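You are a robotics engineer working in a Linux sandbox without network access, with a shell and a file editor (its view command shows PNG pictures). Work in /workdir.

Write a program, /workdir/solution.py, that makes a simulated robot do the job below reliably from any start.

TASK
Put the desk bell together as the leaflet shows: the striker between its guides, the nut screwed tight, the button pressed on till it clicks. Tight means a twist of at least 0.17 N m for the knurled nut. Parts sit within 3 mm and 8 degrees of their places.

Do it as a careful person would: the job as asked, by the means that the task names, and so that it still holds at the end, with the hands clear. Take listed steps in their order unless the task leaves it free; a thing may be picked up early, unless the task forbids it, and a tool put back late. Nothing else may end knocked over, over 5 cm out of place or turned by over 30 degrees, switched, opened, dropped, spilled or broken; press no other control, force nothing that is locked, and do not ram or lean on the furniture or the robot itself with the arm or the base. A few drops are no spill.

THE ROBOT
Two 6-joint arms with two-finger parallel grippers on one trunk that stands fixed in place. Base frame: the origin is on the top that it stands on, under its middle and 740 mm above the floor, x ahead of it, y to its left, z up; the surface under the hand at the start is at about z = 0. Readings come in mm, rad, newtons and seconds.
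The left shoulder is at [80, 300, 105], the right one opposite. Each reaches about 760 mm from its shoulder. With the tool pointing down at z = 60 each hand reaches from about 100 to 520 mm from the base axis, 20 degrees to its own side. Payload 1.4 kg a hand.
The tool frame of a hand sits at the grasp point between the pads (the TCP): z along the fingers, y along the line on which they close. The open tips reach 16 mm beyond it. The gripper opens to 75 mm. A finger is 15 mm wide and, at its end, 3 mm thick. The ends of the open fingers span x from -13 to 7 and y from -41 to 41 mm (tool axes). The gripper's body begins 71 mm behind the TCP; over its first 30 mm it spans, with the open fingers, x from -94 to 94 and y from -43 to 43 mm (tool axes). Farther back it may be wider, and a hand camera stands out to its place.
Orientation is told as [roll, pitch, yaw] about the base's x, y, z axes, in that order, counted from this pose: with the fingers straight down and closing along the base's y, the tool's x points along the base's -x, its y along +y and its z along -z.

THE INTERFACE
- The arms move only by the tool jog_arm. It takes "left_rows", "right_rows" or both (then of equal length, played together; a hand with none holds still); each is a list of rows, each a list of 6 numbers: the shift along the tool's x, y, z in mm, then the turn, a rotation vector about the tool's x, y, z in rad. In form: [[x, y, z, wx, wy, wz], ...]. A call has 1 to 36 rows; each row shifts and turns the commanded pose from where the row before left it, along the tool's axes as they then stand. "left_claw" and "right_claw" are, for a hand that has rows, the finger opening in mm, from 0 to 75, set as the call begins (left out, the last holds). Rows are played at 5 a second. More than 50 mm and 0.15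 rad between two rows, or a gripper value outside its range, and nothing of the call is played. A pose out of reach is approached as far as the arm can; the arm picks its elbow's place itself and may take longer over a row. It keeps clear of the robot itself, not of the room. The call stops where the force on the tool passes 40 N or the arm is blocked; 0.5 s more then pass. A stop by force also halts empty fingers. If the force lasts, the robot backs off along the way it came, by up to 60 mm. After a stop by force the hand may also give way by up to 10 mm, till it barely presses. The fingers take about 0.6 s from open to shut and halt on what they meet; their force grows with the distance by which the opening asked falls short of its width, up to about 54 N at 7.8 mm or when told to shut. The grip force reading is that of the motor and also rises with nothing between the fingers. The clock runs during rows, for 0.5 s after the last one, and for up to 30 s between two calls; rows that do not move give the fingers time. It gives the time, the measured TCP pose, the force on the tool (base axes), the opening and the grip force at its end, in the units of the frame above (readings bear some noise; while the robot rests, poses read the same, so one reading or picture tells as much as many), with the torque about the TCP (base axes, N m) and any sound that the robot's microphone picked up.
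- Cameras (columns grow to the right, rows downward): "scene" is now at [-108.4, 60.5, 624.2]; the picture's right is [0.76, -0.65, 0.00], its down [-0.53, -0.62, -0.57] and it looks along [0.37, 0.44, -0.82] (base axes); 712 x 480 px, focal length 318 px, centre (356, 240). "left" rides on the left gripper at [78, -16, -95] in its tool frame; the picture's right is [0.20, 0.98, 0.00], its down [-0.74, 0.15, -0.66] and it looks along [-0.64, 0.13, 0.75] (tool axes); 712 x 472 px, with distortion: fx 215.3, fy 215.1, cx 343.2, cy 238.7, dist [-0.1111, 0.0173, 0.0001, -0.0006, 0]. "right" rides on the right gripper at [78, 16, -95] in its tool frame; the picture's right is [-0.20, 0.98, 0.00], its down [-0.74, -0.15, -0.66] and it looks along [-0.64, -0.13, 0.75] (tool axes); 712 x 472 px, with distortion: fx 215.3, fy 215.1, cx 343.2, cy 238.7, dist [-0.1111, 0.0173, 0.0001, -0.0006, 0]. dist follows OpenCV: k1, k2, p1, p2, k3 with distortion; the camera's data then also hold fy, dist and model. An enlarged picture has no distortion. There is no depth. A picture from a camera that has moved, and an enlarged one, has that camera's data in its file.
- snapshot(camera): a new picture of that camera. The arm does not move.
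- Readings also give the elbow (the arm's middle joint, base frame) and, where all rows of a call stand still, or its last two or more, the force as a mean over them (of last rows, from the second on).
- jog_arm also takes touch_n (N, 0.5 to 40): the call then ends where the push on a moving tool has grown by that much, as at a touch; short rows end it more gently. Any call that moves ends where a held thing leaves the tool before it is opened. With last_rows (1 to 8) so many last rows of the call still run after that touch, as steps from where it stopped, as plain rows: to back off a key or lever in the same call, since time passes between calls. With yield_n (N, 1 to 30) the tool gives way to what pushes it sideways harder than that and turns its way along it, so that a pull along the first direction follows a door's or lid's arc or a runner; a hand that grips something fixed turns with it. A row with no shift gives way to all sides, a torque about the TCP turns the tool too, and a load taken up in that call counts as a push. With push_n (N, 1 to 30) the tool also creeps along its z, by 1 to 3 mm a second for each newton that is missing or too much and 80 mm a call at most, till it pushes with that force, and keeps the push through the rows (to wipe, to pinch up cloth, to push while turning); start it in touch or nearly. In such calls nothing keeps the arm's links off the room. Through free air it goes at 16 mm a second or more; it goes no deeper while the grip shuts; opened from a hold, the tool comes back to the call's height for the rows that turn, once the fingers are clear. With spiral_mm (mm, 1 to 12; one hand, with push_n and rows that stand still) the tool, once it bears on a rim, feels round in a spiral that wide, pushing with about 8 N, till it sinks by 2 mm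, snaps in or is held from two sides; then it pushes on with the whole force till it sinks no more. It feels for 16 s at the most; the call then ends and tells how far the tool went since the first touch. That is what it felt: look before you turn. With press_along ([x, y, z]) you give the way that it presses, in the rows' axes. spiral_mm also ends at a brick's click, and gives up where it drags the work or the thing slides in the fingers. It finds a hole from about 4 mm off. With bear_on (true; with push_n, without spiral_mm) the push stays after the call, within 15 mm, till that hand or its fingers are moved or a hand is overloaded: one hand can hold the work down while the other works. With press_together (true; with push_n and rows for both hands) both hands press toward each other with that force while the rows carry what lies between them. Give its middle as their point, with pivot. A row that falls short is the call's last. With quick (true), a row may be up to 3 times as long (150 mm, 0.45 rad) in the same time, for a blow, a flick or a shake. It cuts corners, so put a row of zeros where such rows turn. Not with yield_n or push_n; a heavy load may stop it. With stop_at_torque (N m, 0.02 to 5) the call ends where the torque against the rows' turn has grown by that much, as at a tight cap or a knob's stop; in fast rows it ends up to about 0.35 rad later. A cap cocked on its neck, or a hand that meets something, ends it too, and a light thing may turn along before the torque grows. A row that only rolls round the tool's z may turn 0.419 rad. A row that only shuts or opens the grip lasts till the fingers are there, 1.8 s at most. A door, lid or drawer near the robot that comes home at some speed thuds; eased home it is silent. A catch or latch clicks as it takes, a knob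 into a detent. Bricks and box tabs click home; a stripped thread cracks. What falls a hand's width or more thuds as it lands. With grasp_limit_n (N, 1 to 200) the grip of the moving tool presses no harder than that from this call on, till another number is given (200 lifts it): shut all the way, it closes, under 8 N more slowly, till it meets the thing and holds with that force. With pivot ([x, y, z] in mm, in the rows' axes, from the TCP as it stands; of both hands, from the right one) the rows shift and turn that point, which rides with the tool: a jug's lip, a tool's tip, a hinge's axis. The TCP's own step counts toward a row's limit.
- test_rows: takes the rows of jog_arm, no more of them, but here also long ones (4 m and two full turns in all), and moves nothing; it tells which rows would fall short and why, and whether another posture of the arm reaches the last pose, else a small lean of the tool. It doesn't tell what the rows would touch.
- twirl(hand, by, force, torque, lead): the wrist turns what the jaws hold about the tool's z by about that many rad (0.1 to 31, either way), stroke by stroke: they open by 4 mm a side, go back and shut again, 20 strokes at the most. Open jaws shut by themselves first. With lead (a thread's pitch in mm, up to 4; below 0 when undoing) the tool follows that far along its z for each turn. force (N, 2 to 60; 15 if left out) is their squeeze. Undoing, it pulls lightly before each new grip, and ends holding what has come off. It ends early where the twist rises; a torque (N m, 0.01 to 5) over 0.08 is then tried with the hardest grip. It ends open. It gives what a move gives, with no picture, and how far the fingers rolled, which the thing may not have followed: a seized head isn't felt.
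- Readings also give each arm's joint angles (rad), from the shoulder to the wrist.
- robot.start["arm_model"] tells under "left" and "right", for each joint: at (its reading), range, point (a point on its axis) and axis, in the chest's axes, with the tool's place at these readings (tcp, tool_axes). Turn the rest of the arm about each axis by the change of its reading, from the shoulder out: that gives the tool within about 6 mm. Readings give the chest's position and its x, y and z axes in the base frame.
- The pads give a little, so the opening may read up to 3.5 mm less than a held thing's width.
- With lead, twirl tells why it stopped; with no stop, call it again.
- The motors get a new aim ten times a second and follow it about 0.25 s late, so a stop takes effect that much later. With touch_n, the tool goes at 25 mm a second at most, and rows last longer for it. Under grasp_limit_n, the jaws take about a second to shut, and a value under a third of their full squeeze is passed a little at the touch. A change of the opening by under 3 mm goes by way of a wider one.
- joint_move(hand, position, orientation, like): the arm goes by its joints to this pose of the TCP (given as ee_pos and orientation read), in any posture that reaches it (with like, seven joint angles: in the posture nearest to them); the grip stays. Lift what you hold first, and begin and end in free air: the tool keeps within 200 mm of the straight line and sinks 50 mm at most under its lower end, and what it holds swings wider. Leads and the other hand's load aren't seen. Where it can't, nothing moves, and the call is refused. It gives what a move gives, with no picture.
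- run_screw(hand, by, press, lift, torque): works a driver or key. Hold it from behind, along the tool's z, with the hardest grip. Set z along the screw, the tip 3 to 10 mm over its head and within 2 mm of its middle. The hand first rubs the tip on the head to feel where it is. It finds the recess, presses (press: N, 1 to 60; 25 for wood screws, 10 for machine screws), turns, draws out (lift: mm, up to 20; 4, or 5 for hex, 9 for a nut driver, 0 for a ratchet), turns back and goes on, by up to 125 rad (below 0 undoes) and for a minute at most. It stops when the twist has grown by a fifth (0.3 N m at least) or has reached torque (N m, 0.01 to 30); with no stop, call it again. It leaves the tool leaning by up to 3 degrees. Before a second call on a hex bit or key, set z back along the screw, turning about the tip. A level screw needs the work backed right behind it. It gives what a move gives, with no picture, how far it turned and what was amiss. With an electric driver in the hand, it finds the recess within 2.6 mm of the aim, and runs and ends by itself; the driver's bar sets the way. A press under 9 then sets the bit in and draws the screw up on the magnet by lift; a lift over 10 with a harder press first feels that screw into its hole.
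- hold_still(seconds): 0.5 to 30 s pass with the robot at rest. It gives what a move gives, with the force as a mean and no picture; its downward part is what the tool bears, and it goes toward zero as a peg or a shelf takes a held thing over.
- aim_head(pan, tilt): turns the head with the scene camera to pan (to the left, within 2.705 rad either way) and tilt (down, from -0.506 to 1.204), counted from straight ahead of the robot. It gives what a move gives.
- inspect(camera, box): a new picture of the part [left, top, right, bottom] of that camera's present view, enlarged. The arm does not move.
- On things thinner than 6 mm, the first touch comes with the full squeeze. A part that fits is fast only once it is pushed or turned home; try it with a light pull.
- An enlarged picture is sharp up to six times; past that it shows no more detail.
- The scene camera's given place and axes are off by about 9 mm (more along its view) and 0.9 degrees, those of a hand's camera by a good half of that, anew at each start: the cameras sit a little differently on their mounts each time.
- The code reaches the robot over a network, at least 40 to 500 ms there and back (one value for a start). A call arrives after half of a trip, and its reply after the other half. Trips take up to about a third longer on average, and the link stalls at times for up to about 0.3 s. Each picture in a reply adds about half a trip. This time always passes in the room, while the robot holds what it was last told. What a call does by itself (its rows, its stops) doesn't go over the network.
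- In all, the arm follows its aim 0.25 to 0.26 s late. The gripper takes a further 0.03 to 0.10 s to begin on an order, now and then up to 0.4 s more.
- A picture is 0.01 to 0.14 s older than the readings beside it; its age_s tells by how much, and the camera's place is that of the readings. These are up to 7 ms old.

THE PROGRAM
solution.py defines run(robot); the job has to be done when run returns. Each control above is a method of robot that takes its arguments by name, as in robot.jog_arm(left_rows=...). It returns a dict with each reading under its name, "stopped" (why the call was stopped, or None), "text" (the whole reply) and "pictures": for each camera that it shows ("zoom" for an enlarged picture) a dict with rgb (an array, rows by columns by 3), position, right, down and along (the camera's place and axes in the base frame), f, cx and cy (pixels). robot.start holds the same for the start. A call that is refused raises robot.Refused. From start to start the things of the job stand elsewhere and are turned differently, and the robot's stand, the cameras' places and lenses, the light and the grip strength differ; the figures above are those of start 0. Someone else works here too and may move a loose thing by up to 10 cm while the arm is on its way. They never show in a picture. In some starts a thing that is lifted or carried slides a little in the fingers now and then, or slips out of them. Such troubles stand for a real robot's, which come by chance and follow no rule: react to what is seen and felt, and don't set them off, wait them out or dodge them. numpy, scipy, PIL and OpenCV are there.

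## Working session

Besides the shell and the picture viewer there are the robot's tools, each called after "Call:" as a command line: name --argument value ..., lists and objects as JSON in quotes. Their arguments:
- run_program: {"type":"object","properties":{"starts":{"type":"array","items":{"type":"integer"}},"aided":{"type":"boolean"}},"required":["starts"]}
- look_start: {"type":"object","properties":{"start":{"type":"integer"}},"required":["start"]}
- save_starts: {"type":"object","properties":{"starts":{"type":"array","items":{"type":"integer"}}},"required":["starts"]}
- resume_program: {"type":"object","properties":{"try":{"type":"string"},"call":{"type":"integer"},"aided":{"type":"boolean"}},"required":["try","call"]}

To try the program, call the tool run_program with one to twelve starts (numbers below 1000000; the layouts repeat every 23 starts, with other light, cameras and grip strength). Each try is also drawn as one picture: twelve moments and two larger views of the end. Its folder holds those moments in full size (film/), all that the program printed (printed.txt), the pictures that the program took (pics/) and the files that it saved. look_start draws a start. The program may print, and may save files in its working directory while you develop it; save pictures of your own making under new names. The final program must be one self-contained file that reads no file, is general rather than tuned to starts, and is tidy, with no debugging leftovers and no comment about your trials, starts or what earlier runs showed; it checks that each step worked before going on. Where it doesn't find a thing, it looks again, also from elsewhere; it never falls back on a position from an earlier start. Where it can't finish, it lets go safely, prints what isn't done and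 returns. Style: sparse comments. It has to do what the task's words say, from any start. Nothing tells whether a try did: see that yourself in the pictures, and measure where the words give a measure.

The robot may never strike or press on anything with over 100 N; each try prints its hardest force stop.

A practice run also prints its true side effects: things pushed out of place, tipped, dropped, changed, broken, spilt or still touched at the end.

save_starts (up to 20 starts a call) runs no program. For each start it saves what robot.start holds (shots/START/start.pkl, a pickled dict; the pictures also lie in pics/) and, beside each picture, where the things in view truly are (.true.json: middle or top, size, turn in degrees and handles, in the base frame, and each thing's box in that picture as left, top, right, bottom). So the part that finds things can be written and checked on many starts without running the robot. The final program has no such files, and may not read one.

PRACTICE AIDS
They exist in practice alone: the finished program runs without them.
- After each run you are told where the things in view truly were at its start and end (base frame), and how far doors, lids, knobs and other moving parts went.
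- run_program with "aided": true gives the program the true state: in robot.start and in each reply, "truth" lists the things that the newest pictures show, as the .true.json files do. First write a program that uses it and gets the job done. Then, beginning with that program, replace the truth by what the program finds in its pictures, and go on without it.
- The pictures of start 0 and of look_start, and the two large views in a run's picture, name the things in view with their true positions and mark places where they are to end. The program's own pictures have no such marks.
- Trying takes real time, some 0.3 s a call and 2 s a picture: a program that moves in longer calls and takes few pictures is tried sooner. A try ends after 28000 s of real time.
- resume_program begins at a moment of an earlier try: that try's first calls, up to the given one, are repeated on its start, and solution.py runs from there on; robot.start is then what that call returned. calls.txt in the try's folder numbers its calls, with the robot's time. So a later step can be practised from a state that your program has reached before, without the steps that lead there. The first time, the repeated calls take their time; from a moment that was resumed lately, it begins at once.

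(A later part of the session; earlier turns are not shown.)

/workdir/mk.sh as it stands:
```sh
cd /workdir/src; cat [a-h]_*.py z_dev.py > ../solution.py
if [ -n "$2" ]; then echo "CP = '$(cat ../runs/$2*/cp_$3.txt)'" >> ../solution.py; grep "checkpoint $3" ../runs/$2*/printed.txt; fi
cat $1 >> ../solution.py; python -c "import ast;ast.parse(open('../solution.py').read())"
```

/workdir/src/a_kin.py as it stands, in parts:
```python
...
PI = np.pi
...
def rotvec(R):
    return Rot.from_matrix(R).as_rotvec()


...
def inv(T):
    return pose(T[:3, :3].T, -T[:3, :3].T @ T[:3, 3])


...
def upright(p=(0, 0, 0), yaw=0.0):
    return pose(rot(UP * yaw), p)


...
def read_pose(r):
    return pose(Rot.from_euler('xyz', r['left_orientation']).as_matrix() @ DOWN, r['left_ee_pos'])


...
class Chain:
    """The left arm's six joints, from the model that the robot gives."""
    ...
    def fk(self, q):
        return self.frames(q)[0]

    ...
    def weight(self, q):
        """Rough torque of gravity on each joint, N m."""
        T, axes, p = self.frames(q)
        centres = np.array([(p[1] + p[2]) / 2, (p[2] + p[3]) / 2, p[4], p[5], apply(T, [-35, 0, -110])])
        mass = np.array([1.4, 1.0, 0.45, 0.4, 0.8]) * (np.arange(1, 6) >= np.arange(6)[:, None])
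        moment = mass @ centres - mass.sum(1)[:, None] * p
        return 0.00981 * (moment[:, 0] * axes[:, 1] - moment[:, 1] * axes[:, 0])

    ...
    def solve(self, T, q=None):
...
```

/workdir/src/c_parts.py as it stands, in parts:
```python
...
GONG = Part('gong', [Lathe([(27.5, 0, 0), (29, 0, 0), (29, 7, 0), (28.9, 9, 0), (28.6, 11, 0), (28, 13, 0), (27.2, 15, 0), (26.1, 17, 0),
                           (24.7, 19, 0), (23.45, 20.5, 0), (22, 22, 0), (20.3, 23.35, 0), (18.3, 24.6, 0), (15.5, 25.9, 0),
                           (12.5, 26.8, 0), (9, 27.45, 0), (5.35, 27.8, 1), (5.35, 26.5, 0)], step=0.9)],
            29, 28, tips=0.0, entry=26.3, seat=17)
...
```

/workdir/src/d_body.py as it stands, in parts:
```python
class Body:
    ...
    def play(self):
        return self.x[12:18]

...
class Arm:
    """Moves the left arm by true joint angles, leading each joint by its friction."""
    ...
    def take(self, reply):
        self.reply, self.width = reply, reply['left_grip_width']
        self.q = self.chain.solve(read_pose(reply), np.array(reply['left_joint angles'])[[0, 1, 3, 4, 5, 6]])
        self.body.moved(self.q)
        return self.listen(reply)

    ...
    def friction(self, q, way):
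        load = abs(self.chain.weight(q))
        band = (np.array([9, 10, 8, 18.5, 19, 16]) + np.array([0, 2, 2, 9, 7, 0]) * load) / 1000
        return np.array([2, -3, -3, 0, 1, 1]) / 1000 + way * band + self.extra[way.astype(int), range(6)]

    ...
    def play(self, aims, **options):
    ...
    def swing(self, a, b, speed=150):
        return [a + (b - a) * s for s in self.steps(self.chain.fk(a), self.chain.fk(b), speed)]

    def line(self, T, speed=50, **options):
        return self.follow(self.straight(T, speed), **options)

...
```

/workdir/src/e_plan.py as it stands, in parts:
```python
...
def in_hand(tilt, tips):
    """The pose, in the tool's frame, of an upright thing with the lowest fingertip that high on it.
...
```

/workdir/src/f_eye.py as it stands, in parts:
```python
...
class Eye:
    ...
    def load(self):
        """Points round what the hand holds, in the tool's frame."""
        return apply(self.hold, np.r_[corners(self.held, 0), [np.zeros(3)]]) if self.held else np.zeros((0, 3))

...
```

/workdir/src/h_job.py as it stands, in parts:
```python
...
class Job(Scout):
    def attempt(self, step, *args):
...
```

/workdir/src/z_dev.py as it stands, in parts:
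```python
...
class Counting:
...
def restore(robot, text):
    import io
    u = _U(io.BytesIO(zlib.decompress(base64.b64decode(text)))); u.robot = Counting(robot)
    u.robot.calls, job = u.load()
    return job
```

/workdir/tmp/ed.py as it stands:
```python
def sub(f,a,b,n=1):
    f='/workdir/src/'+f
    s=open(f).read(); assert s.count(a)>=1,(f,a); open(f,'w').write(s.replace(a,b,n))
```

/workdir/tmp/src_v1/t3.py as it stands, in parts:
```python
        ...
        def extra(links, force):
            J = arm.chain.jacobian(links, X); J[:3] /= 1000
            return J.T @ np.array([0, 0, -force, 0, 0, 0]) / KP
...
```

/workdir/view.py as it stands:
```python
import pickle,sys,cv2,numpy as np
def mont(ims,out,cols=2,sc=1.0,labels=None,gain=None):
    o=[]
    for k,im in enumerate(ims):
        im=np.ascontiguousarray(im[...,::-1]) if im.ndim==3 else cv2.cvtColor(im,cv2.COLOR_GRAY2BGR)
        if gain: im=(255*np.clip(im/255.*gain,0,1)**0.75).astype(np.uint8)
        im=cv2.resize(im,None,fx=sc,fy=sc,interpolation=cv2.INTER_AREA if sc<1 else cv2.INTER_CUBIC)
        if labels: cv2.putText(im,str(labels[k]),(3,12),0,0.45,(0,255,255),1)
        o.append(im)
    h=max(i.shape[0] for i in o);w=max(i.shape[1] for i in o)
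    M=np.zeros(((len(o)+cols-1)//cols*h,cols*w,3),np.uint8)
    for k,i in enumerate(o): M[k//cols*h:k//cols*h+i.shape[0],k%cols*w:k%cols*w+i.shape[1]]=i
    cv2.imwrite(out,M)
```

```bash
cd /workdir && diff <(sed -n '/def centre/,/def picture\|def enlarge/p' tmp/src_bak1/d_body.py) <(sed -n '/def centre/,/def picture/p' src/d_body.py); grep "body " runs/040_start*/printed.txt | cut -c1-250; cat > src/t10.py <<'EOF'
_follow = Arm.follow
def follow(self, path, free=True, **o):
    l0, a0, q0 = self.links, self.aim.copy(), self.q.copy()
    r = _follow(self, path, free, **o)
    np.set_printoptions(precision=1)
    print('   F' if free else '   S', len(path), 'want', (path[-1] - l0) * 1000, 'got', (self.links - l0) * 1000, 'lead', (self.aim - self.q) * 1000, 'lead0', (self.aim - q0) * 1000, '' if r else self.reply['text'][:300])
    np.set_printoptions(precision=2)
    return r
Arm.follow = follow
def run(robot):
    job = restore(robot, CP)
    print(job.arm.extra * 1000, job.arm.chain.weight(job.arm.q))
    job.attempt(job.fit, GONG)
    print(job.arm.extra * 1000, job.arm.chain.weight(job.arm.q), job.arm.q)
EOF
sh mk.sh t10.py 040_start14 beforegong
```

```text
1,2c1,3
<     def centre(self, point, target, within, tries=6, spin=0.0):
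<         """Brings a point of the tool over the target by steps of the joints that can make them most finely."""
---
>     def centre(self, point, target, R, within, tries=6, rigid=(12, 12, 1)):
>         """Brings a point of the tool over the target by steps of the joints that can make them most finely;
>         rigid weighs a turn away from the orientation R against a shift."""
10,11c11,13
<             J *= np.array([1, 1, 0.12, 12, 12, spin + 1])[:, None]
<             goal, best = np.r_[miss, np.zeros(4)], (miss @ miss, np.zeros(6))
---
>             J *= np.r_[1, 1, 0.12, rigid][:, None]
>             goal = np.r_[miss, 0, rotvec(R @ self.tool[:3, :3].T) * rigid]
>             best = goal @ goal, np.zeros(6)
26c28
<     def picture(self, points):
---
>     def picture(self, points, camera='left', lens=None):
runs/040_start0/printed.txt:  68.6 body 7 [ -0.27  -0.74 -17.41 -17.22   4.93 -40.01   0.     0.51   1.83   6.76   7.31   0.   349.96  45.7   44.47 117.55  44.42  28.67   0.55  -0.     0.3    0.84  -1.19   0.22  -0.78  -0.73   1.37]
runs/040_start1/printed.txt:  62.1 body 7 [  0.08  -7.04  -2.83  31.01   5.36  20.23   0.     0.67   2.14   8.01   7.24   0.   459.45  31.72  42.59  98.34  84.37  27.37   0.21  -0.21   0.09   1.12  -0.33   0.24  -0.08  -2.     0.62]
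runs/040_start14/printed.txt:  74.2 body 7 [ -0.86   7.01  -4.32  22.1   32.87   9.1    0.     0.12   2.5    8.75   7.64   0.   357.59  32.32  81.34 101.63  89.48  40.57   0.17   0.65   1.17   0.7   -1.     0.16   0.74  -1.24  -0.69]
runs/040_start8/printed.txt:  84.0 body 7 [ -1.55   1.2  -15.18 -23.84  16.03  34.96   0.     0.56   2.1    6.68   6.41   0.   399.35  33.41  52.08  90.88  73.37  25.29   0.49   0.29   0.62   0.69  -1.53   0.25   2.23   1.4    0.89]
checkpoint beforegong after call 682
```

Call:
resume_program --try "040_start14" --call 682

```text
start 14: the program ran to its end; ended at 444 s after 61 calls; force stops 0; side effects: none; picture: runs/041_start14/film.png
truly, at the start (base frame, mm): bell foot middle [112.0, 118.0, 28.0], turned -159.0 degrees; bell striker middle [1.0, 240.0, 8.0], turned 149.0 degrees; bell spacer middle [103.0, 468.0, 11.0], turned 17.0 degrees; fibre washer middle [244.0, 266.0, 16.0], turned -74.0 degrees; bell gong middle [224.0, 23.0, 14.0], turned 39.0 degrees; bell plunger middle [217.0, 362.0, 36.0], turned -74.0 degrees; knurled nut middle [143.0, 23.0, 5.0], turned 119.0 degrees; bell button middle [101.0, -37.0, 6.0], turned 113.0 degrees; bell leaflet middle [436.0, 237.0, 133.0], turned -101.0 degrees; bell parts board middle [230.0, 315.0, 13.0], turned -74.0 degrees; printer hood middle [215.0, -550.0, 40.0], turned -90.0 degrees; ribbon cassette middle [95.0, -540.0, 14.0], turned -90.0 degrees
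truly, at the end (base frame, mm): bell foot middle [111.0, 118.0, 28.0], turned -159.0 degrees; fibre washer middle [111.0, 118.0, 41.0], turned -52.0 degrees; bell gong middle [112.0, 118.0, 31.0], turned -74.0 degrees; bell plunger middle [217.0, 362.0, 36.0], turned -74.0 degrees; knurled nut middle [143.0, 23.0, 5.0], turned 119.0 degrees; bell button middle [101.0, -37.0, 6.0], turned 113.0 degrees; bell parts board middle [230.0, 314.0, 13.0], turned -74.0 degrees; printer hood middle [215.0, -550.0, 40.0], turned -90.0 degrees; bell leaflet middle [436.0, 237.0, 133.0], turned -101.0 degrees
[0.1  0.   0.02] sur 3.395 scale 1.003
 427.5 aside [ 1.2  -0.02] gap 5.927 lean [-0.77 -1.27]
   S 2 want [-6.6  0.   0.   0.   0.  -6.9] got [ 1.2  0.1 -0.  -0.   0.2  1. ] lead [-3.3 -3.1 -2.8  0.9  1.  -6.9] lead0 [-2.2 -3.  -2.8  0.9  1.  -5.8] 
   S 2 want [0.  0.  0.  0.  8.9 0. ] got [ 2.9  0.7 -0.6  0.   3.3  2.3] lead [ 0.1 -3.7 -2.2  0.8  6.  -1.3] lead0 [ 4.6 -3.  -2.8  0.9 10.1  1.1] 
   S 2 want [0.  0.  0.  0.  8.9 0. ] got [ 5.2  0.5 -0.1 -0.3  0.7 -0.6] lead [-1.5 -3.5 -2.6  1.2  8.4  1.6] lead0 [ 2.9 -3.  -2.8  0.9  9.3  1. ] 
   S 2 want [-12.2   0.    0.    0.    0.    0. ] got [-0.2  0.4 -0.5  0.   0.1  0.6] lead [-6.1 -3.4 -2.2  0.9  1.   0.4] lead0 [-8.5 -3.  -2.8  0.9  0.1  1. ] 
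   S 2 want [ 0.   0.   0.   0.  13.9 11.2] got [-1.1  0.7 -0.8  0.3  1.6 10.1] lead [ 2.7 -3.7 -2.   0.5 12.   2. ] lead0 [ 5.9 -3.  -2.8  0.9 15.1 12.2] 
   S 2 want [-14.4   0.    0.    0.    0.   -8.7] got [-1.  -1.7  1.1  0.4  1.8 -1.6] lead [-7.1 -1.4 -3.8  0.4 -0.5 -6.1] lead0 [-12.8  -3.   -2.8   0.9  -0.5  -7.7] 
 435.1 centred [ 1.27 -0.16]
   S 3 want [ 0.  78.2  0.   0.   0.   0. ] got [ 3.8 80.2  1.3 -6.7 10.3  0.1] lead [-0.6  8.5 -4.3  7.3 -7.6  0.9] lead0 [ 6.4 89.6 -2.   2.5  1.4  1.1] 
 436.4 [19] held gong 0.832 d [0.08 0.05 0.11] [ 0.42 -1.08 -0.  ] y -0.008 scale 1.001
 436.4 [20] foot 0.651 True [103.75 121.11   0.4 ] -158.636 moved [-0.05  0.12  0.06] sur 9.945 scale 1.003
 436.4 entered [ 0.22 -0.64 -6.37] [1.3, 1.5, -0.6]
   S 11 want [-48.6 -70.4  60.2 -95.4 -50.4  97.6] got [-36.4 -69.   56.7 -95.6 -39.9 103.8] lead [-12.7 -18.3  18.5 -21.5 -22.    6.2] lead0 [ -54.8  -88.2   76.4 -119.8  -64.3  110.1] 
 440.1 [21] held gong 0.752 d [0.2  0.04 0.39] [-0.11  0.83  0.  ] y -0.032 scale 1.003
 440.1 [22] foot 0.623 True [104.18 120.89   0.43] -158.636 moved [ 0.43 -0.22  0.03] sur 10.729 scale 1.001
 440.1 seated [ 0.69  0.48 17.51] 17 [-1.0, -2.7, 2.3]
   F 5 want [  -0.   -50.2 -154.3  204.5    0.    -0. ] got [  12.2  -53.8 -148.   196.3   -2.2    1.1] lead [ -6.3 -13.2 -30.2  28.8   2.7  -0.1] lead0 [   8.8  -66.4 -179.6  226.5    4.5    1. ] 
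 443.8 [23] foot 0.694 True [104.19 120.64   0.45] -158.636 moved [ 0.01 -0.25  0.02] sur 1.520 scale 1.000
 443.8 [24] on bell gong 0.732 [ 0.01  0.5  17.11] [ 0.06  0.5  17.27] [ 0.   -0.42 -0.  ]
[[ 0.    0.    0.    0.    0.    0.  ]
 [-3.22 -2.6   0.28  2.22 -2.14 -4.7 ]
 [ 2.59  2.93 -3.16 -2.53  5.51 -1.37]] [ 0.    2.7   5.55  0.28 -0.06  0.  ] [ 1.59 -0.33  2.28  1.14  1.56 -1.41]
```

```bash
cd /workdir && grep -v "\] foot 0\|\] held\|\] gong" runs/041_start14/printed.txt | cut -c1-200 | head -48
```

```text
[[ 0.    0.    0.    0.    0.    0.  ]
 [-3.18 -0.91  2.5  -0.72 -1.89 -4.7 ]
 [ 2.54  4.37 -1.39 -2.06  5.51  1.81]] [ 0.    3.02  5.43  0.17  0.12 -0.  ]
   F 18 want [   21.7   538.6  -688.3    17.9    57.4 -1316.9] got [   21.9   539.5  -691.     12.     57.5 -1313. ] lead [  7.7  21.1 -20.8 -17.9  18.1 -16.8] lead0 [   31.7   561.9  -712.1    -7.3  
 377.5 grip gong 0 58 False [1.04 0.4  1.79 0.96 1.57 0.06]
   F 6 want [-32.5  86.3  61.4 -39.6   0.6  62.3] got [-32.8  90.5  58.4 -33.   -1.7  53. ] lead [ -4.3  18.4  21.3 -27.4   2.6  10.1] lead0 [-42.5 108.8  82.  -58.2  -1.6  63.8] 
   F 3 want [  0.2   6.4  56.7 -71.1   2.3   9.1] got [  1.6   0.1  63.9 -73.3   0.1   8.8] lead [  0.9  27.3  12.2 -19.9  20.2  12.6] lead0 [  4.8  28.   75.8 -93.3  22.9  21.5] 
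   F 4 want [  -0.2   49.5   91.1 -139.6    1.9    1.6] got [   1.7   46.5   95.1 -131.1    0.2    2.2] lead [  0.9  24.5  13.1 -29.7   0.9  -1. ] lead0 [   2.5   70.8  108.8 -160.8   -1.7    0.6] 
 383.2 miss [ 2.27 -3.    0.02] 0.223
   S 2 want [  0.    0.    0.  -13.9   0.  -10.6] got [-1.  -0.4  0.1  0.5  0.  -1. ] lead [  2.7  -2.6  -2.9 -13.6   1.1  -8.3] lead0 [  2.5  -4.8  -3.5 -12.8   1.2  -9.5] 
   S 2 want [  0.    0.  -13.8   0.    0.    0. ] got [ 2.3  0.8 -1.   2.5 -0.1 -0. ] lead [  0.4  -3.7 -15.2  -2.    1.2   1. ] lead0 [  1.7  -3.  -16.7   0.8   1.1   1.3] 
   S 2 want [  0.    0.    0.  -16.3   0.  -19.4] got [ 0.2 -2.1  2.7 -6.9  0.3 -1.6] lead [  1.9  -1.   -5.4  -8.7   0.9 -16.3] lead0 [  2.7  -2.9  -2.3 -15.8   1.1 -18.4] 
 386.8 miss [ 1.97 -2.38 -0.07] 0.330
   S 2 want [  0.    0.    0.  -11.4   0.  -11.8] got [-0.1  1.2 -1.9  1.8 -0.2 -2.2] lead [  2.1  -4.1  -1.  -12.4   1.3  -8.5] lead0 [  2.1  -3.1  -2.7 -10.6   1.2 -10.5] 
   S 2 want [  0.    0.  -10.8   0.    0.  -13.6] got [-0.2 -1.5  1.9 -1.2 -0.  -3.2] lead [  2.1  -1.6 -15.1   1.8   1.2  -9.3] lead0 [  2.   -2.9 -13.7   0.9   1.1 -12.5] 
   S 2 want [  0.    0.    0.  -13.8   0.    0. ] got [ 0.3  1.9 -2.4 -0.7  0.1 -0.1] lead [  1.8  -4.8  -0.5 -12.4   1.1   1.1] lead0 [  1.9  -3.1  -2.3 -13.3   1.1   1.2] 
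 390.5 miss [ 1.39 -1.91 -0.05] 0.121
 390.5 before [-2.38 -0.12 -0.04]
 393.9 shut 57.200 17.000
   F 4 want [  0.  -31.8 -64.2  96.    0.   -0. ] got [ -2.7 -22.2 -60.5  91.6  -1.   -1.4] lead [  4.  -34.3 -25.6  23.4   1.9   2.4] lead0 [  2.6 -58.1 -87.3 116.    1.5   1. ] 
   F 28 want [  536.2  -689.    533.5   147.6    23.4 -1448.4] got [  545.3  -686.3   538.    145.5    24.  -1438.8] lead [ -3.7   8.4  12.2 -21.6  17.7 -23.2] lead0 [  537.5  -674.4   551.2   122.4  
   F 7 want [ -14.5   16.8  110.4 -134.7   -2.2  -15. ] got [  -7.7   20.9  106.7 -140.1   -5.    -9.8] lead [ -9.    6.9  18.3 -17.7 -10.5 -21.4] lead0 [ -19.2   27.9  126.2 -158.3  -19.9  -31.2] 
 406.8 aside [ 2.03 -0.93] gap 4.706 lean [0.5  0.22]
   S 2 want [-10.1   0.    0.    0.    0.  -32.7] got [  5.6   0.8  -0.    0.3   4.5 -11.5] lead [ -8.6  -3.8  -2.8   0.5  -2.8 -19.9] lead0 [ -2.8  -3.5  -3.5   1.2   2.9 -31.3] 
   S 2 want [  0.    0.    0.    0.   14.  -10.9] got [ 5.9  0.2 -0.6 -0.   3.1 -0.3] lead [-2.  -3.2 -2.2  0.9 10.7 -9.4] lead0 [ 7.1 -2.9 -2.7  0.9 15.8 -9.5] 
   S 2 want [-15.3   0.    0.    0.    0.  -13.9] got [ 0.1 -0.3  0.1  0.1  0.5 -0.9] lead [ -8.4  -2.7  -2.8   0.8   0.7 -11.8] lead0 [-11.4  -3.   -2.8   0.9  -0.3 -12.7] 
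   S 2 want [ 0.   0.   0.   0.  17.7  0. ] got [-1.   0.3 -0.2  0.6  3.   0.9] lead [ 2.7 -3.3 -2.6  0.3 14.   0.2] lead0 [ 7.  -3.  -2.7  0.9 19.   1.3] 
   S 2 want [   0.    0.    0.   48.    0. -272.] got [   2.8    0.6   -1.9   38.7   -2.6 -244.3] lead [  0.1  -3.9  -1.5   9.    3.5 -26.3] lead0 [   1.7   -3.    -2.6   49.7   -0.8 -271. ] 
   S 2 want [  0.    0.    0.  -93.9   0.  557.7] got [  2.9  -0.7  -0.1 -86.8   5.  545.7] lead [ 0.  -2.6 -3.3 -6.9 -3.1 12.8] lead0 [  2.9  -3.   -3.1 -94.7   0.7 559.3] 
 415.4 centred [ 6.64 -0.3 ]
 415.4 aside [ 6.79 -1.26] gap 4.426 lean [-0.26  3.27]
   S 2 want [   0.     0.     0.    52.8    0.  -362.3] got [  -0.1   -1.1    0.3   43.7   -1.3 -338.3] lead [  2.   -2.4  -4.    9.1   2.7 -23. ] lead0 [   2.9   -3.    -2.5   54.6    1.8 -361.4] 
   S 2 want [-17.    0.    0.    0.    0.   33.3] got [-0.6 -1.8  0.4  0.1 -0.5 27.7] lead [-9.2 -1.3 -3.1  0.8  1.6  6.5] lead0 [-15.   -3.   -2.7   0.7   0.9  34.7] 
   S 2 want [ 0.   0.   0.   0.  20.2 15.2] got [ 1.2  3.6 -2.8  1.2 11.2 11.6] lead [ 1.2 -6.4 -0.1 -0.3  9.   4.5] lead0 [ 7.3 -3.1 -2.7  0.9 21.3 16.1] 
   S 2 want [ 0.   0.   0.   0.  10.8 13.3] got [ 0.5 -0.  -0.1  0.4  2.5 10.6] lead [ 1.7 -3.  -2.7  0.4  8.4  3.6] lead0 [ 2.4 -2.8 -2.9  0.9 10.9 14.3] 
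   S 2 want [   0.     0.     0.    30.2    0.  -165.3] got [   0.9   -2.     0.9   22.6   -0.5 -142.9] lead [  1.4  -1.2  -3.7   8.2   1.6 -21.1] lead0 [   2.2   -3.    -2.7   31.5    0.1 -164.3] 
   S 2 want [ 0.   0.   0.   0.   0.  17.5] got [ 1.4  1.5 -0.6 -1.5  0.5 16.1] lead [ 1.  -4.4 -2.2  2.4  0.7  2.4] lead0 [ 2.3 -3.1 -2.7  0.7  1.1 18.8] 
 423.4 centred [1.2 0.6]
 423.4 aside [ 1.54 -0.07] gap 5.837 lean [-0.8  -1.34]
   S 2 want [ -8.5   0.    0.    0.    0.  -10.1] got [ 0.2 -0.   0.4 -0.4 -0.1 -2. ] lead [-3.9 -3.  -3.2  1.3  1.2 -7. ] lead0 [-6.  -2.9 -2.8  0.9  1.2 -9.1] 
   S 2 want [ 0.   0.   0.   0.  10.2  0. ] got [-1.6  0.1 -0.1  0.1  0.9  1.6] lead [ 3.1 -3.1 -2.6  0.8  9.4 -0.6] lead0 [ 4.8 -3.  -2.7  0.9 11.4  1.1] 
   S 2 want [ -9.3   0.    0.    0.    0.  -11.9] got [-2.1 -0.5 -0.5  0.8 -0.9 -2.7] lead [-2.9 -2.6 -2.3  0.1  2.  -8. ] lead0 [ -7.8  -3.   -2.8   0.9  -0.1 -10.9] 
 427.5 centred [ 0.96 -0.13]
 427.5 aside [ 1.2  -0.02] gap 5.927 lean [-0.77 -1.27]
   S 2 want [-6.6  0.   0.   0.   0.  -6.9] got [ 1.2  0.1 -0.  -0.   0.2  1. ] lead [-3.3 -3.1 -2.8  0.9  1.  -6.9] lead0 [-2.2 -3.  -2.8  0.9  1.  -5.8] 
   S 2 want [0.  0.  0.  0.  8.9 0. ] got [ 2.9  0.7 -0.6  0.   3.3  2.3] lead [ 0.1 -3.7 -2.2  0.8  6.  -1.3] lead0 [ 4.6 -3.  -2.8  0.9 10.1  1.1] 
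   S 2 want [0.  0.  0.  0.  8.9 0. ] got [ 5.2  0.5 -0.1 -0.3  0.7 -0.6] lead [-1.5 -3.5 -2.6  1.2  8.4  1.6] lead0 [ 2.9 -3.  -2.8  0.9  9.3  1. ] 
   S 2 want [-12.2   0.    0.    0.    0.    0. ] got [-0.2  0.4 -0.5  0.   0.1  0.6] lead [-6.1 -3.4 -2.2  0.9  1.   0.4] lead0 [-8.5 -3.  -2.8  0.9  0.1  1. ] 
```

```bash
cd /workdir && cat src/t3.py src/t4.py tmp/fr.py | cut -c1-220; ls runs | tr '\n' ' '; diff <(sed -n '/def aims/,/def rows/p' tmp/src_v1/d_*.py) <(sed -n '/def aims/,/def rows/p' src/d_body.py); ls tmp/src_v1
```

```text
KP = np.array([65, 65, 70, 10, 10, 10.])
REC = []
def truth(job):
    r = job.robot.snapshot(camera='left')
    return {t['name'].split()[-1]: (t['centre'][2], t['yaw']) for t in r['truth'] if t['name'].split()[-1] in ('foot', 'nut', 'gong')}, r
def rec(job, tag):
    arm = job.arm
    r = arm.reply
    W = np.r_[r['left_wrist_force'], r['left_ft_torque']]
    print(tag, 'J6 %.3f' % arm.q[5], 'lag', np.round((arm.aim - arm.q) * 1000), 'W', W, 'z %.1f' % apply(arm.tool, TIP)[2], r['stopped'], [l for l in arm.heard.split('\n') if ':' not in l or 'sound' in l or 'hear' in l],
def arc(job, angle, drop, rate=0.125, start=None):
    arm = job.arm
    A, F = arm.tool if start is None else start, upright(job.places[FOOT][:3, 3])
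    n = max(3, int(abs(angle) / rate) + 3)
    v = np.minimum(np.minimum(np.arange(n) + 0.5, n - 0.5 - np.arange(n)) / 2.5, 1)
    return [job.chain.solve(F @ upright(-UP * drop * s, angle * s) @ inv(F) @ A) for s in np.cumsum(v) / v.sum()]
def run(robot):
    job = restore(robot, CP)
    arm = job.arm
    job.held = None
    G = in_hand(0, 1.5)
    for stroke, (push, step, n) in enumerate([(8, 0.4, 8), (25, 0.12, 28)]):
        arm.grip(0, 6, grasp_limit_n=45)
        rec(job, 'grip')
        A, F = arm.tool, upright(job.places[FOOT][:3, 3])
        X = F[:3, 3] + 50 * UP
        def extra(links, force):
            J = arm.chain.jacobian(links, X); J[:3] /= 1000
            return J.T @ np.array([0, 0, -force, 0, 0, 0]) / KP
        base = arm.aim
        arm.play([base + extra(arm.links, push) * s for s in (0.3, 0.7, 1)])
        rec(job, 'push')
        for k in range(1, n + 1):
            path = [job.chain.solve(F @ upright(yaw=-step * (k - s)) @ inv(F) @ A) for s in (0.75, 0.5, 0.25, 0)]
            way = np.sign(path[-1] - path[0]) * (abs(path[-1] - path[0]) > 0.002)
            aims = [p - arm.body.offset(p) + arm.friction(p, way) + extra(p, push) for p in path]
            arm.play(aims)
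            rec(job, 'turn %d' % k)
            if abs(arm.reply['left_ft_torque'][2]) > 1.2:
                break
        arm.play([arm.q] * 2)
        rec(job, 'relax')
        arm.grip(37, 2)
        rec(job, 'open')
        if stroke == 0:
            job.sight(FOOT, 5)
            target = job.places[FOOT][:3, 3] + 44.8 * UP
            ideal = upright(target, yaw_of(arm.tool @ G)) @ inv(G)
            arm.follow(arc(job, 1.75 - arm.links[5], 0, start=ideal))
            job.sight(FOOT, 5)
            target = job.places[FOOT][:3, 3] + 44.8 * UP
            arm.centre(G[:3, 3], target, 0.7, 3)
            checkpoint(job, 'last')
import re
def run(robot):
    job = Job(Counting(robot))
    arm, chain = job.arm, job.chain
    def at(az, r, z, tilt, yaw):
        return upright(np.r_[chain.base + r * np.array([np.cos(az), np.sin(az)]), z], az + PI + yaw) @ inv(in_hand(tilt, 0))
    arm.follow(arm.swing(arm.links, chain.solve(at(0.3, 300, 120, 0, 0))), left_claw=35.0)
    out = []
    for az in (0.3, -0.9):
      for z in ((0, 15, 30, 55) if az > 0 else (0,)):
        for tilt in (-0.62, -0.5, -0.38, -0.25, -0.12):
            line = []
            for yaw in (-1.4, -1.2, -1, -0.8, -0.6, -0.3, 0, 0.3, 0.5, 0.7, 0.9, 1.1, 1.3):
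                Ts = [chain.fk(arm.aim), at(az, 280, z, tilt, yaw / 2), at(az, 280, z, tilt, yaw)] + [at(az, r, z, tilt, yaw) for r in np.arange(250, 20, -10)]
                rows = [np.r_[D[:3, 3], rotvec(D[:3, :3])].tolist() for D in (inv(a) @ b for a, b in zip(Ts, Ts[1:]))]
                r = robot.test_rows(left_rows=rows)
                
                m = re.search(r'row (\d+): ([^;]*); short by ([\d.]+)', r['text'])
                k = int(m.group(1)) if m else 0
                rr = 250 - 10 * (k - 3) + (float(m.group(3)) if m else 0)
                out.append((az, z, tilt, yaw, rr, r['text']))
                line.append('%4.0f%s' % (rr, 'B' if m and 'body' in m.group(2) else m.group(2)[6] if m and 'joint' in m.group(2) else '?'))
            print(az, '%3d %5.2f' % (z, tilt), *line)
    pickle.dump(out, open('reach.pkl', 'wb'))
import sys; sys.path.insert(0,'/workdir')
from dev import *
import glob
def grav(ch,q):
    T,ax,pt=ch.frames(q)
    hand=(T@[-35,0,-110,1])[:3]
    m=[(1,(pt[1]+pt[2])/2,1.4),(2,(pt[2]+pt[3])/2,1.0),(3,pt[4],0.45),(4,pt[5],0.4),(5,hand,0.8)]
    return np.array([sum(np.cross(c-pt[j],[0,0,-9.81*w])@ax[j]/1000 for l,c,w in m if l>=j) for j in range(6)])
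ch=Chain(pickle.load(open('shots/0/start.pkl','rb')))
print(ch.lo,ch.hi,ch.points,ch.shoulder,ch.upper,ch.fore,ch.neck,ch.wrist)
for f in sorted(glob.glob('runs/*/log.pkl')):
    L=pickle.load(open(f,'rb'))
    log=L[0] if isinstance(L,tuple) else L
    try:
        QC=np.array([l[0] for l in log]);Q=np.array([l[1] for l in log])
        G=np.array([grav(ch,q) for q in Q])
    except Exception as e: print(f,e); continue
    print(f,len(Q))
    d=np.diff(Q,axis=0); e=(QC-Q)[1:]*1000; G=G[1:]
    for j in range(6):
        m=np.abs(d[:,j])>0.025
        if m.sum()<8: continue
        s=np.sign(d[m,j]); A=np.c_[np.ones(m.sum()),G[m,j],s,s*np.abs(G[m,j])]
        x=np.linalg.solve(A.T@A+np.diag([0,.1,0,.1]),A.T@e[m,j]); r=e[m,j]-A@x
        print('  J',j+1,m.sum(),x,'rms',r.std().round(2),'mad',np.median(np.abs(r)).round(2),'G',G[m,j].min().round(1),G[m,j].max().round(1))
002_start1 004_start0 005_start0 006_start0 006_start2 007_start0 008_start0 008_start23 009_start0 009_start23 010_start0 011_start14 011_start19 012_start0 013_start0 014_start0 015_start0 016_start0 017_start0 018_start0 019_start0 020_start0 021_start0 022_start0 023_start0 024_start0 025_start0 026_start0 027_start0 028_start0 029_start1 029_start2 029_start3 029_start4 030_start2 031_start0 032_start0 033_start0 034_start106 034_start111 035_start106 035_start111 036_start106 036_start111 037_start115 037_start116 037_start117 037_start118 037_start119 037_start120 037_start121 037_start122 037_start123 037_start124 037_start125 037_start126 038_start127 038_start128 038_start129 038_start130 038_start131 038_start132 038_start133 038_start134 038_start135 038_start136 038_start137 039_start0 039_start1 040_start0 040_start1 040_start14 040_start8 041_start14 a_kin.py
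b_vis.py
c_parts.py
d_body.py
e_plan.py
g_job.py
t1.py
t2.py
t3.py
t4.py
z_dev.py
```

```bash
cd /workdir && cat > src/t11.py <<'EOF'
def run(robot):
    job = Job(Counting(robot))
    arm, chain = job.arm, job.chain
    out = []
    def rec(tag):
        out.append((tag, arm.aim.copy(), arm.q.copy(), np.array(arm.reply['left_joint angles'])[[0, 1, 3, 4, 5, 6]], arm.reply['time'], np.r_[arm.reply['left_wrist_force'], arm.reply['left_ft_torque']]))
    for r in (200, 330):
        az = 0.3
        T = upright(np.r_[chain.base + r * np.array([np.cos(az), np.sin(az)]), 110], az + PI + 1.4) @ inv(in_hand(0, 0))
        arm.follow(arm.swing(arm.links, chain.solve(T)))
        base = arm.q + np.array([2, -3, -3, 0, 1, 1]) / 1000
        for k in range(4):
            arm.play([base]); rec('slack%d' % r)
        step = np.array([1.5, 2.5, 2.5, 3, 3, 3]) / 1000
        a = base.copy()
        for s in [1] * 20 + [-1] * 34:
            a = a + s * step
            arm.play([a]); rec('stair%d' % r)
    pickle.dump(out, open('log.pkl', 'wb'))
EOF
sh mk.sh t11.py
```

```text
(no output)
```

Call:
run_program --starts '[14,0]'

```text
start 14: the program ran to its end; ended at 110 s after 118 calls; force stops 0; side effects: none; picture: runs/042_start14/film.png
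truly, at the start (base frame, mm): bell foot middle [112.0, 118.0, 28.0], turned -159.0 degrees; bell striker middle [1.0, 240.0, 8.0], turned 149.0 degrees; bell spacer middle [103.0, 468.0, 11.0], turned 17.0 degrees; fibre washer middle [244.0, 266.0, 16.0], turned -74.0 degrees; bell gong middle [224.0, 23.0, 14.0], turned 39.0 degrees; bell plunger middle [217.0, 362.0, 36.0], turned -74.0 degrees; knurled nut middle [143.0, 23.0, 5.0], turned 119.0 degrees; bell button middle [101.0, -37.0, 6.0], turned 113.0 degrees; bell leaflet middle [436.0, 237.0, 133.0], turned -101.0 degrees; bell parts board middle [230.0, 315.0, 13.0], turned -74.0 degrees; printer hood middle [215.0, -550.0, 40.0], turned -90.0 degrees; ribbon cassette middle [95.0, -540.0, 14.0], turned -90.0 degrees
truly, at the end (base frame, mm): bell foot middle [112.0, 118.0, 28.0], turned -159.0 degrees; bell striker middle [1.0, 240.0, 8.0], turned 149.0 degrees; bell spacer middle [103.0, 468.0, 11.0], turned 17.0 degrees; fibre washer middle [244.0, 266.0, 16.0], turned -74.0 degrees; bell gong middle [224.0, 23.0, 14.0], turned 39.0 degrees; bell plunger middle [217.0, 362.0, 36.0], turned -74.0 degrees; knurled nut middle [143.0, 23.0, 5.0], turned 119.0 degrees; bell button middle [101.0, -37.0, 6.0], turned 113.0 degrees; bell leaflet middle [436.0, 237.0, 133.0], turned -101.0 degrees; bell parts board middle [230.0, 315.0, 13.0], turned -74.0 degrees; printer hood middle [215.0, -550.0, 40.0], turned -90.0 degrees; ribbon cassette middle [95.0, -540.0, 14.0], turned -90.0 degrees

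start 0: the program ran to its end; ended at 104 s after 118 calls; force stops 0; side effects: none; picture: runs/042_start0/film.png
truly, at the start (base frame, mm): bell foot middle [376.0, 316.0, 28.0], turned -31.0 degrees; bell striker middle [333.0, 417.0, 8.0], turned 178.0 degrees; bell spacer middle [422.0, 439.0, 11.0], turned 176.0 degrees; fibre washer middle [515.0, 464.0, 16.0], turned -131.0 degrees; bell gong middle [199.0, 180.0, 14.0], turned 120.0 degrees; bell plunger middle [581.0, 539.0, 36.0], turned -131.0 degrees; knurled nut middle [257.0, 392.0, 5.0], turned -163.0 degrees; bell button middle [155.0, 297.0, 6.0], turned 129.0 degrees; bell leaflet middle [563.0, 111.0, 133.0], turned -135.0 degrees; bell parts board middle [548.0, 502.0, 13.0], turned -131.0 degrees
truly, at the end (base frame, mm): bell foot middle [376.0, 316.0, 28.0], turned -31.0 degrees; bell striker middle [333.0, 417.0, 8.0], turned 178.0 degrees; bell spacer middle [422.0, 439.0, 11.0], turned 176.0 degrees; fibre washer middle [515.0, 464.0, 16.0], turned -131.0 degrees; bell gong middle [199.0, 180.0, 14.0], turned 120.0 degrees; bell plunger middle [581.0, 539.0, 36.0], turned -131.0 degrees; knurled nut middle [257.0, 392.0, 5.0], turned -163.0 degrees; bell button middle [155.0, 297.0, 6.0], turned 129.0 degrees; bell parts board middle [548.0, 502.0, 13.0], turned -131.0 degrees; bell leaflet middle [563.0, 111.0, 133.0], turned -135.0 degrees
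```

```bash
cd /workdir && cat > tmp/s1.py <<'EOF'
import pickle,numpy as np,cv2
img=np.full((4*230,6*260,3),255,np.uint8)
for a,s in enumerate((14,0)):
    L=pickle.load(open(f'runs/042_start{s}/log.pkl','rb'))
    for b,r in enumerate((200,330)):
        l=[x for x in L if x[0].endswith(str(r))]
        A=np.array([x[1] for x in l]);Q=np.array([x[2] for x in l]);R=np.array([x[3] for x in l])
        for j in range(6):
            x0,y0=j*260,(2*a+b)*230
            for V,c in ((A,(200,200,200)),(R,(0,160,0)),(Q,(0,0,255))):
                pts=np.c_[x0+10+np.arange(len(V))*4,y0+130-(V[:,j]-Q[0,j])*2000].astype(np.int32)
                cv2.polylines(img,[pts],False,c,1)
            for k in range(-40,61,10): cv2.line(img,(x0,y0+130-k*2),(x0+6,y0+130-k*2),(0,0,0))
            cv2.putText(img,f's{s} r{r} J{j+1}',(x0+10,y0+15),0,0.4,(0,0,0))
cv2.imwrite('tmp/a.png',img)
EOF
./py tmp/s1.py
```

```text
(no output)
```

View /workdir/tmp/a.png

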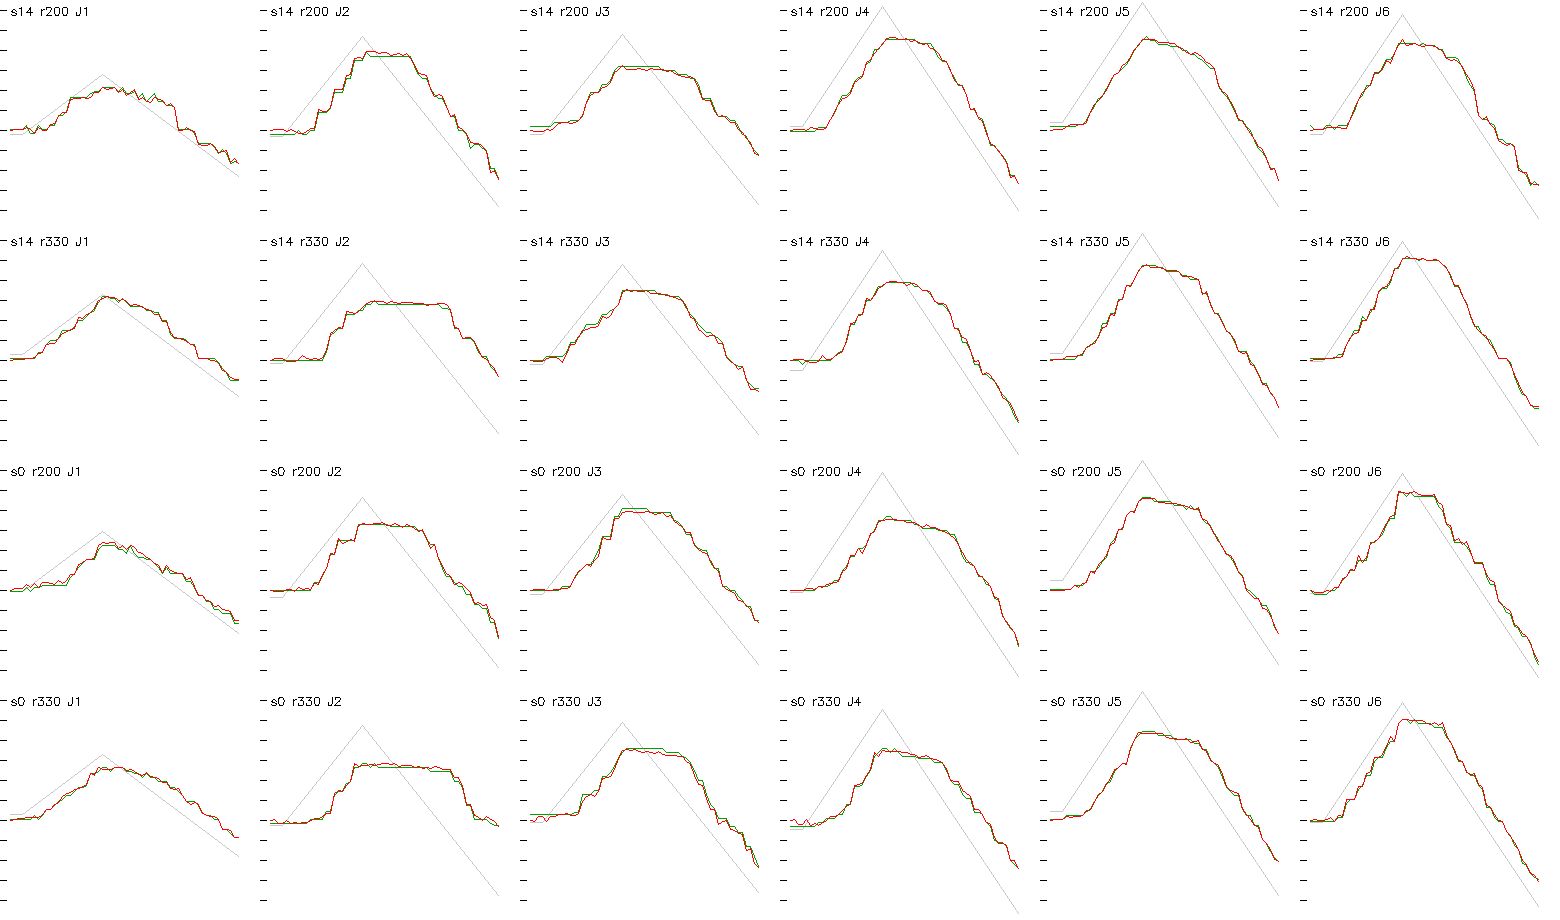

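```bash
cd /workdir && cat > tmp/e1.py <<'EOF'
from ed import sub
sub('d_body.py',"""        self.q = self.chain.solve(read_pose(reply), np.array(reply['left_joint angles'])[[0, 1, 3, 4, 5, 6]])
""","""        self.q = np.array(reply['left_joint angles'])[[0, 1, 3, 4, 5, 6]]
""")
EOF
cat > src/t11.py <<'EOF'
def run(robot):
    job = Job(Counting(robot))
    arm, chain = job.arm, job.chain
    out = []; rng = np.random.default_rng(1)
    def rec(tag, amp):
        out.append((tag, amp, arm.q.copy(), np.array(arm.reply['left_joint angles'])[[0, 1, 3, 4, 5, 6]], read_pose(arm.reply), arm.extra.copy(), arm.friction(arm.q, np.ones(6)) - arm.friction(arm.q, np.zeros(6))))
    for r, tilt, yaw in ((200, 0, 1.4), (330, 0, -1.4), (400, 0.4, 0.3)):
        az = 0.5
        T = upright(np.r_[chain.base + r * np.array([np.cos(az), np.sin(az)]), 110], az + PI + yaw) @ inv(in_hand(tilt, 0))
        arm.follow(arm.swing(arm.links, chain.solve(T)))
        mid = np.array([2, -3, -3, 0, 1, 1]) / 1000
        arm.play([arm.q + mid] * 2); rec(r, np.zeros(6))
        for k in range(45):
            amp = rng.choice([-1, 1], 6) * rng.uniform(0.3, 1, 6) * np.array([22, 0, 0, 38, 38, 35]) / 1000
            if k % 3 == 2: amp = amp * [0, 0, 0, 0, 1, 0] + np.eye(6)[2] * rng.choice([-1, 1]) * rng.uniform(10, 35) / 1000
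            base = arm.q + mid
            band = arm.friction(arm.q, np.ones(6)) - arm.friction(arm.q, np.zeros(6))
            arm.play([base + amp] * 3 + [base + np.sign(amp) * np.maximum(abs(amp) - band, 0)]); rec(r, amp)
    pickle.dump((out, job.chain.__dict__), open('log.pkl', 'wb'))
EOF
sh mk.sh t11.py
```

```text
(no output)
```

Call:
run_program --starts '[14,0]'

```text
start 14: the program ran to its end; ended at 221 s after 141 calls; force stops 0; side effects: none; picture: runs/043_start14/film.png
truly, at the start (base frame, mm): bell foot middle [112.0, 118.0, 28.0], turned -159.0 degrees; bell striker middle [1.0, 240.0, 8.0], turned 149.0 degrees; bell spacer middle [103.0, 468.0, 11.0], turned 17.0 degrees; fibre washer middle [244.0, 266.0, 16.0], turned -74.0 degrees; bell gong middle [224.0, 23.0, 14.0], turned 39.0 degrees; bell plunger middle [217.0, 362.0, 36.0], turned -74.0 degrees; knurled nut middle [143.0, 23.0, 5.0], turned 119.0 degrees; bell button middle [101.0, -37.0, 6.0], turned 113.0 degrees; bell leaflet middle [436.0, 237.0, 133.0], turned -101.0 degrees; bell parts board middle [230.0, 315.0, 13.0], turned -74.0 degrees; printer hood middle [215.0, -550.0, 40.0], turned -90.0 degrees; ribbon cassette middle [95.0, -540.0, 14.0], turned -90.0 degrees
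truly, at the end (base frame, mm): bell foot middle [112.0, 118.0, 28.0], turned -159.0 degrees; bell striker middle [1.0, 240.0, 8.0], turned 149.0 degrees; bell spacer middle [103.0, 468.0, 11.0], turned 17.0 degrees; fibre washer middle [244.0, 266.0, 16.0], turned -74.0 degrees; bell gong middle [224.0, 23.0, 14.0], turned 39.0 degrees; bell plunger middle [217.0, 362.0, 36.0], turned -74.0 degrees; knurled nut middle [143.0, 23.0, 5.0], turned 119.0 degrees; bell button middle [101.0, -37.0, 6.0], turned 113.0 degrees; bell leaflet middle [436.0, 235.0, 133.0], turned -102.0 degrees; bell parts board middle [230.0, 315.0, 13.0], turned -74.0 degrees; printer hood middle [215.0, -550.0, 40.0], turned -90.0 degrees; ribbon cassette middle [95.0, -540.0, 14.0], turned -90.0 degrees

start 0: the program ran to its end; ended at 216 s after 141 calls; force stops 0; side effects: none; picture: runs/043_start0/film.png
truly, at the start (base frame, mm): bell foot middle [376.0, 316.0, 28.0], turned -31.0 degrees; bell striker middle [333.0, 417.0, 8.0], turned 178.0 degrees; bell spacer middle [422.0, 439.0, 11.0], turned 176.0 degrees; fibre washer middle [515.0, 464.0, 16.0], turned -131.0 degrees; bell gong middle [199.0, 180.0, 14.0], turned 120.0 degrees; bell plunger middle [581.0, 539.0, 36.0], turned -131.0 degrees; knurled nut middle [257.0, 392.0, 5.0], turned -163.0 degrees; bell button middle [155.0, 297.0, 6.0], turned 129.0 degrees; bell leaflet middle [563.0, 111.0, 133.0], turned -135.0 degrees; bell parts board middle [548.0, 502.0, 13.0], turned -131.0 degrees
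truly, at the end (base frame, mm): bell foot middle [376.0, 316.0, 28.0], turned -31.0 degrees; bell striker middle [333.0, 417.0, 8.0], turned 178.0 degrees; bell spacer middle [422.0, 439.0, 11.0], turned 176.0 degrees; fibre washer middle [515.0, 464.0, 16.0], turned -131.0 degrees; bell gong middle [199.0, 180.0, 14.0], turned 120.0 degrees; bell plunger middle [581.0, 539.0, 36.0], turned -131.0 degrees; knurled nut middle [257.0, 392.0, 5.0], turned -163.0 degrees; bell button middle [155.0, 297.0, 6.0], turned 129.0 degrees; bell parts board middle [548.0, 502.0, 13.0], turned -131.0 degrees; bell leaflet middle [563.0, 111.0, 133.0], turned -135.0 degrees
```

```bash
cd /workdir && cat > tmp/s2.py <<'EOF'
import pickle,numpy as np,cv2
from lib import *
img=np.full((2*330,5*310,3),255,np.uint8)
for a,s in enumerate((14,0)):
    L,cd=pickle.load(open(f'runs/043_start{s}/log.pkl','rb'))
    ch=Chain.__new__(Chain); ch.__dict__.update(cd)
    for c,j in enumerate((0,2,3,4,5)):
        x0,y0=c*310+155,a*330+165
        cv2.line(img,(x0-150,y0),(x0+150,y0),(200,200,200)); cv2.line(img,(x0,y0-150),(x0,y0+150),(200,200,200))
        for k in range(-30,31,10):
            cv2.line(img,(x0+k*4,y0-3),(x0+k*4,y0+3),(0,0,0)); cv2.line(img,(x0-3,y0+k*6),(x0+3,y0+k*6),(0,0,0))
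        cv2.putText(img,f's{s} J{j+1}',(x0-140,y0-140),0,0.5,(0,0,0))
        for p,l in zip(L,L[1:]):
            if p[0]!=l[0] or (s==14 and l[0]==400): continue
            cv2.circle(img,(int(x0+l[1][j]*4000),int(y0-(l[3]-p[3])[j]*6000)),2,{200:(0,0,255),330:(0,150,0),400:(255,0,0)}[l[0]],-1)
    # noise: pose vs raw
    for r in (200,330):
        E=np.array([np.r_[(l[4]-ch.fk(l[3]))[:3,3],rotvec(l[4][:3,:3]@ch.fk(l[3])[:3,:3].T)*1000] for l in L if l[0]==r])
        print(s,r,E.mean(0),E.std(0))
        Q=np.array([l[2] for l in L if l[0]==r]);R=np.array([l[3] for l in L if l[0]==r])
        print('   J2 diffs ik',np.diff(Q[:,1]).std()*1000,'raw',np.diff(R[:,1]).std()*1000, 'ik-raw',(Q-R).std(0)*1000, L[1][6]*1000)
cv2.imwrite('tmp/a.png',img)
EOF
./py tmp/s2.py
```

```text
14 200 [ 0.15  0.15  0.05  0.14 -0.34  0.11] [0.19 0.19 0.19 1.08 0.93 0.89]
   J2 diffs ik 0.9536360375786289 raw 0.6977919319158931 ik-raw [1.13 1.05 0.93 0.71 0.91 1.14] [ 9.   16.9  18.39 19.22 18.07 16.65]
14 330 [-0.04 -0.08  0.11  0.02 -0.19 -0.04] [0.22 0.19 0.19 0.78 1.   0.9 ]
   J2 diffs ik 1.0143639920401901 raw 0.2948110924760358 ik-raw [0.58 0.78 1.13 1.03 0.75 0.9 ] [ 9.   16.9  18.39 19.22 18.07 16.65]
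0 200 [ 0.21 -0.1   0.03 -0.01  0.25 -0.12] [0.18 0.21 0.23 0.86 1.07 1.02]
   J2 diffs ik 0.937279922028123 raw 0.5144816401240033 ik-raw [0.89 0.98 0.83 0.93 0.87 1.15] [ 9.   16.92 18.8  19.85 19.03 16.25]
0 330 [ 0.15 -0.2   0.09 -0.09 -0.05 -0.06] [0.21 0.23 0.27 0.9  0.85 0.92]
   J2 diffs ik 0.7922325540175915 raw 0.5144816401240104 ik-raw [0.78 0.91 1.05 0.79 0.84 0.9 ] [ 9.   16.92 18.8  19.85 19.03 16.25]
```

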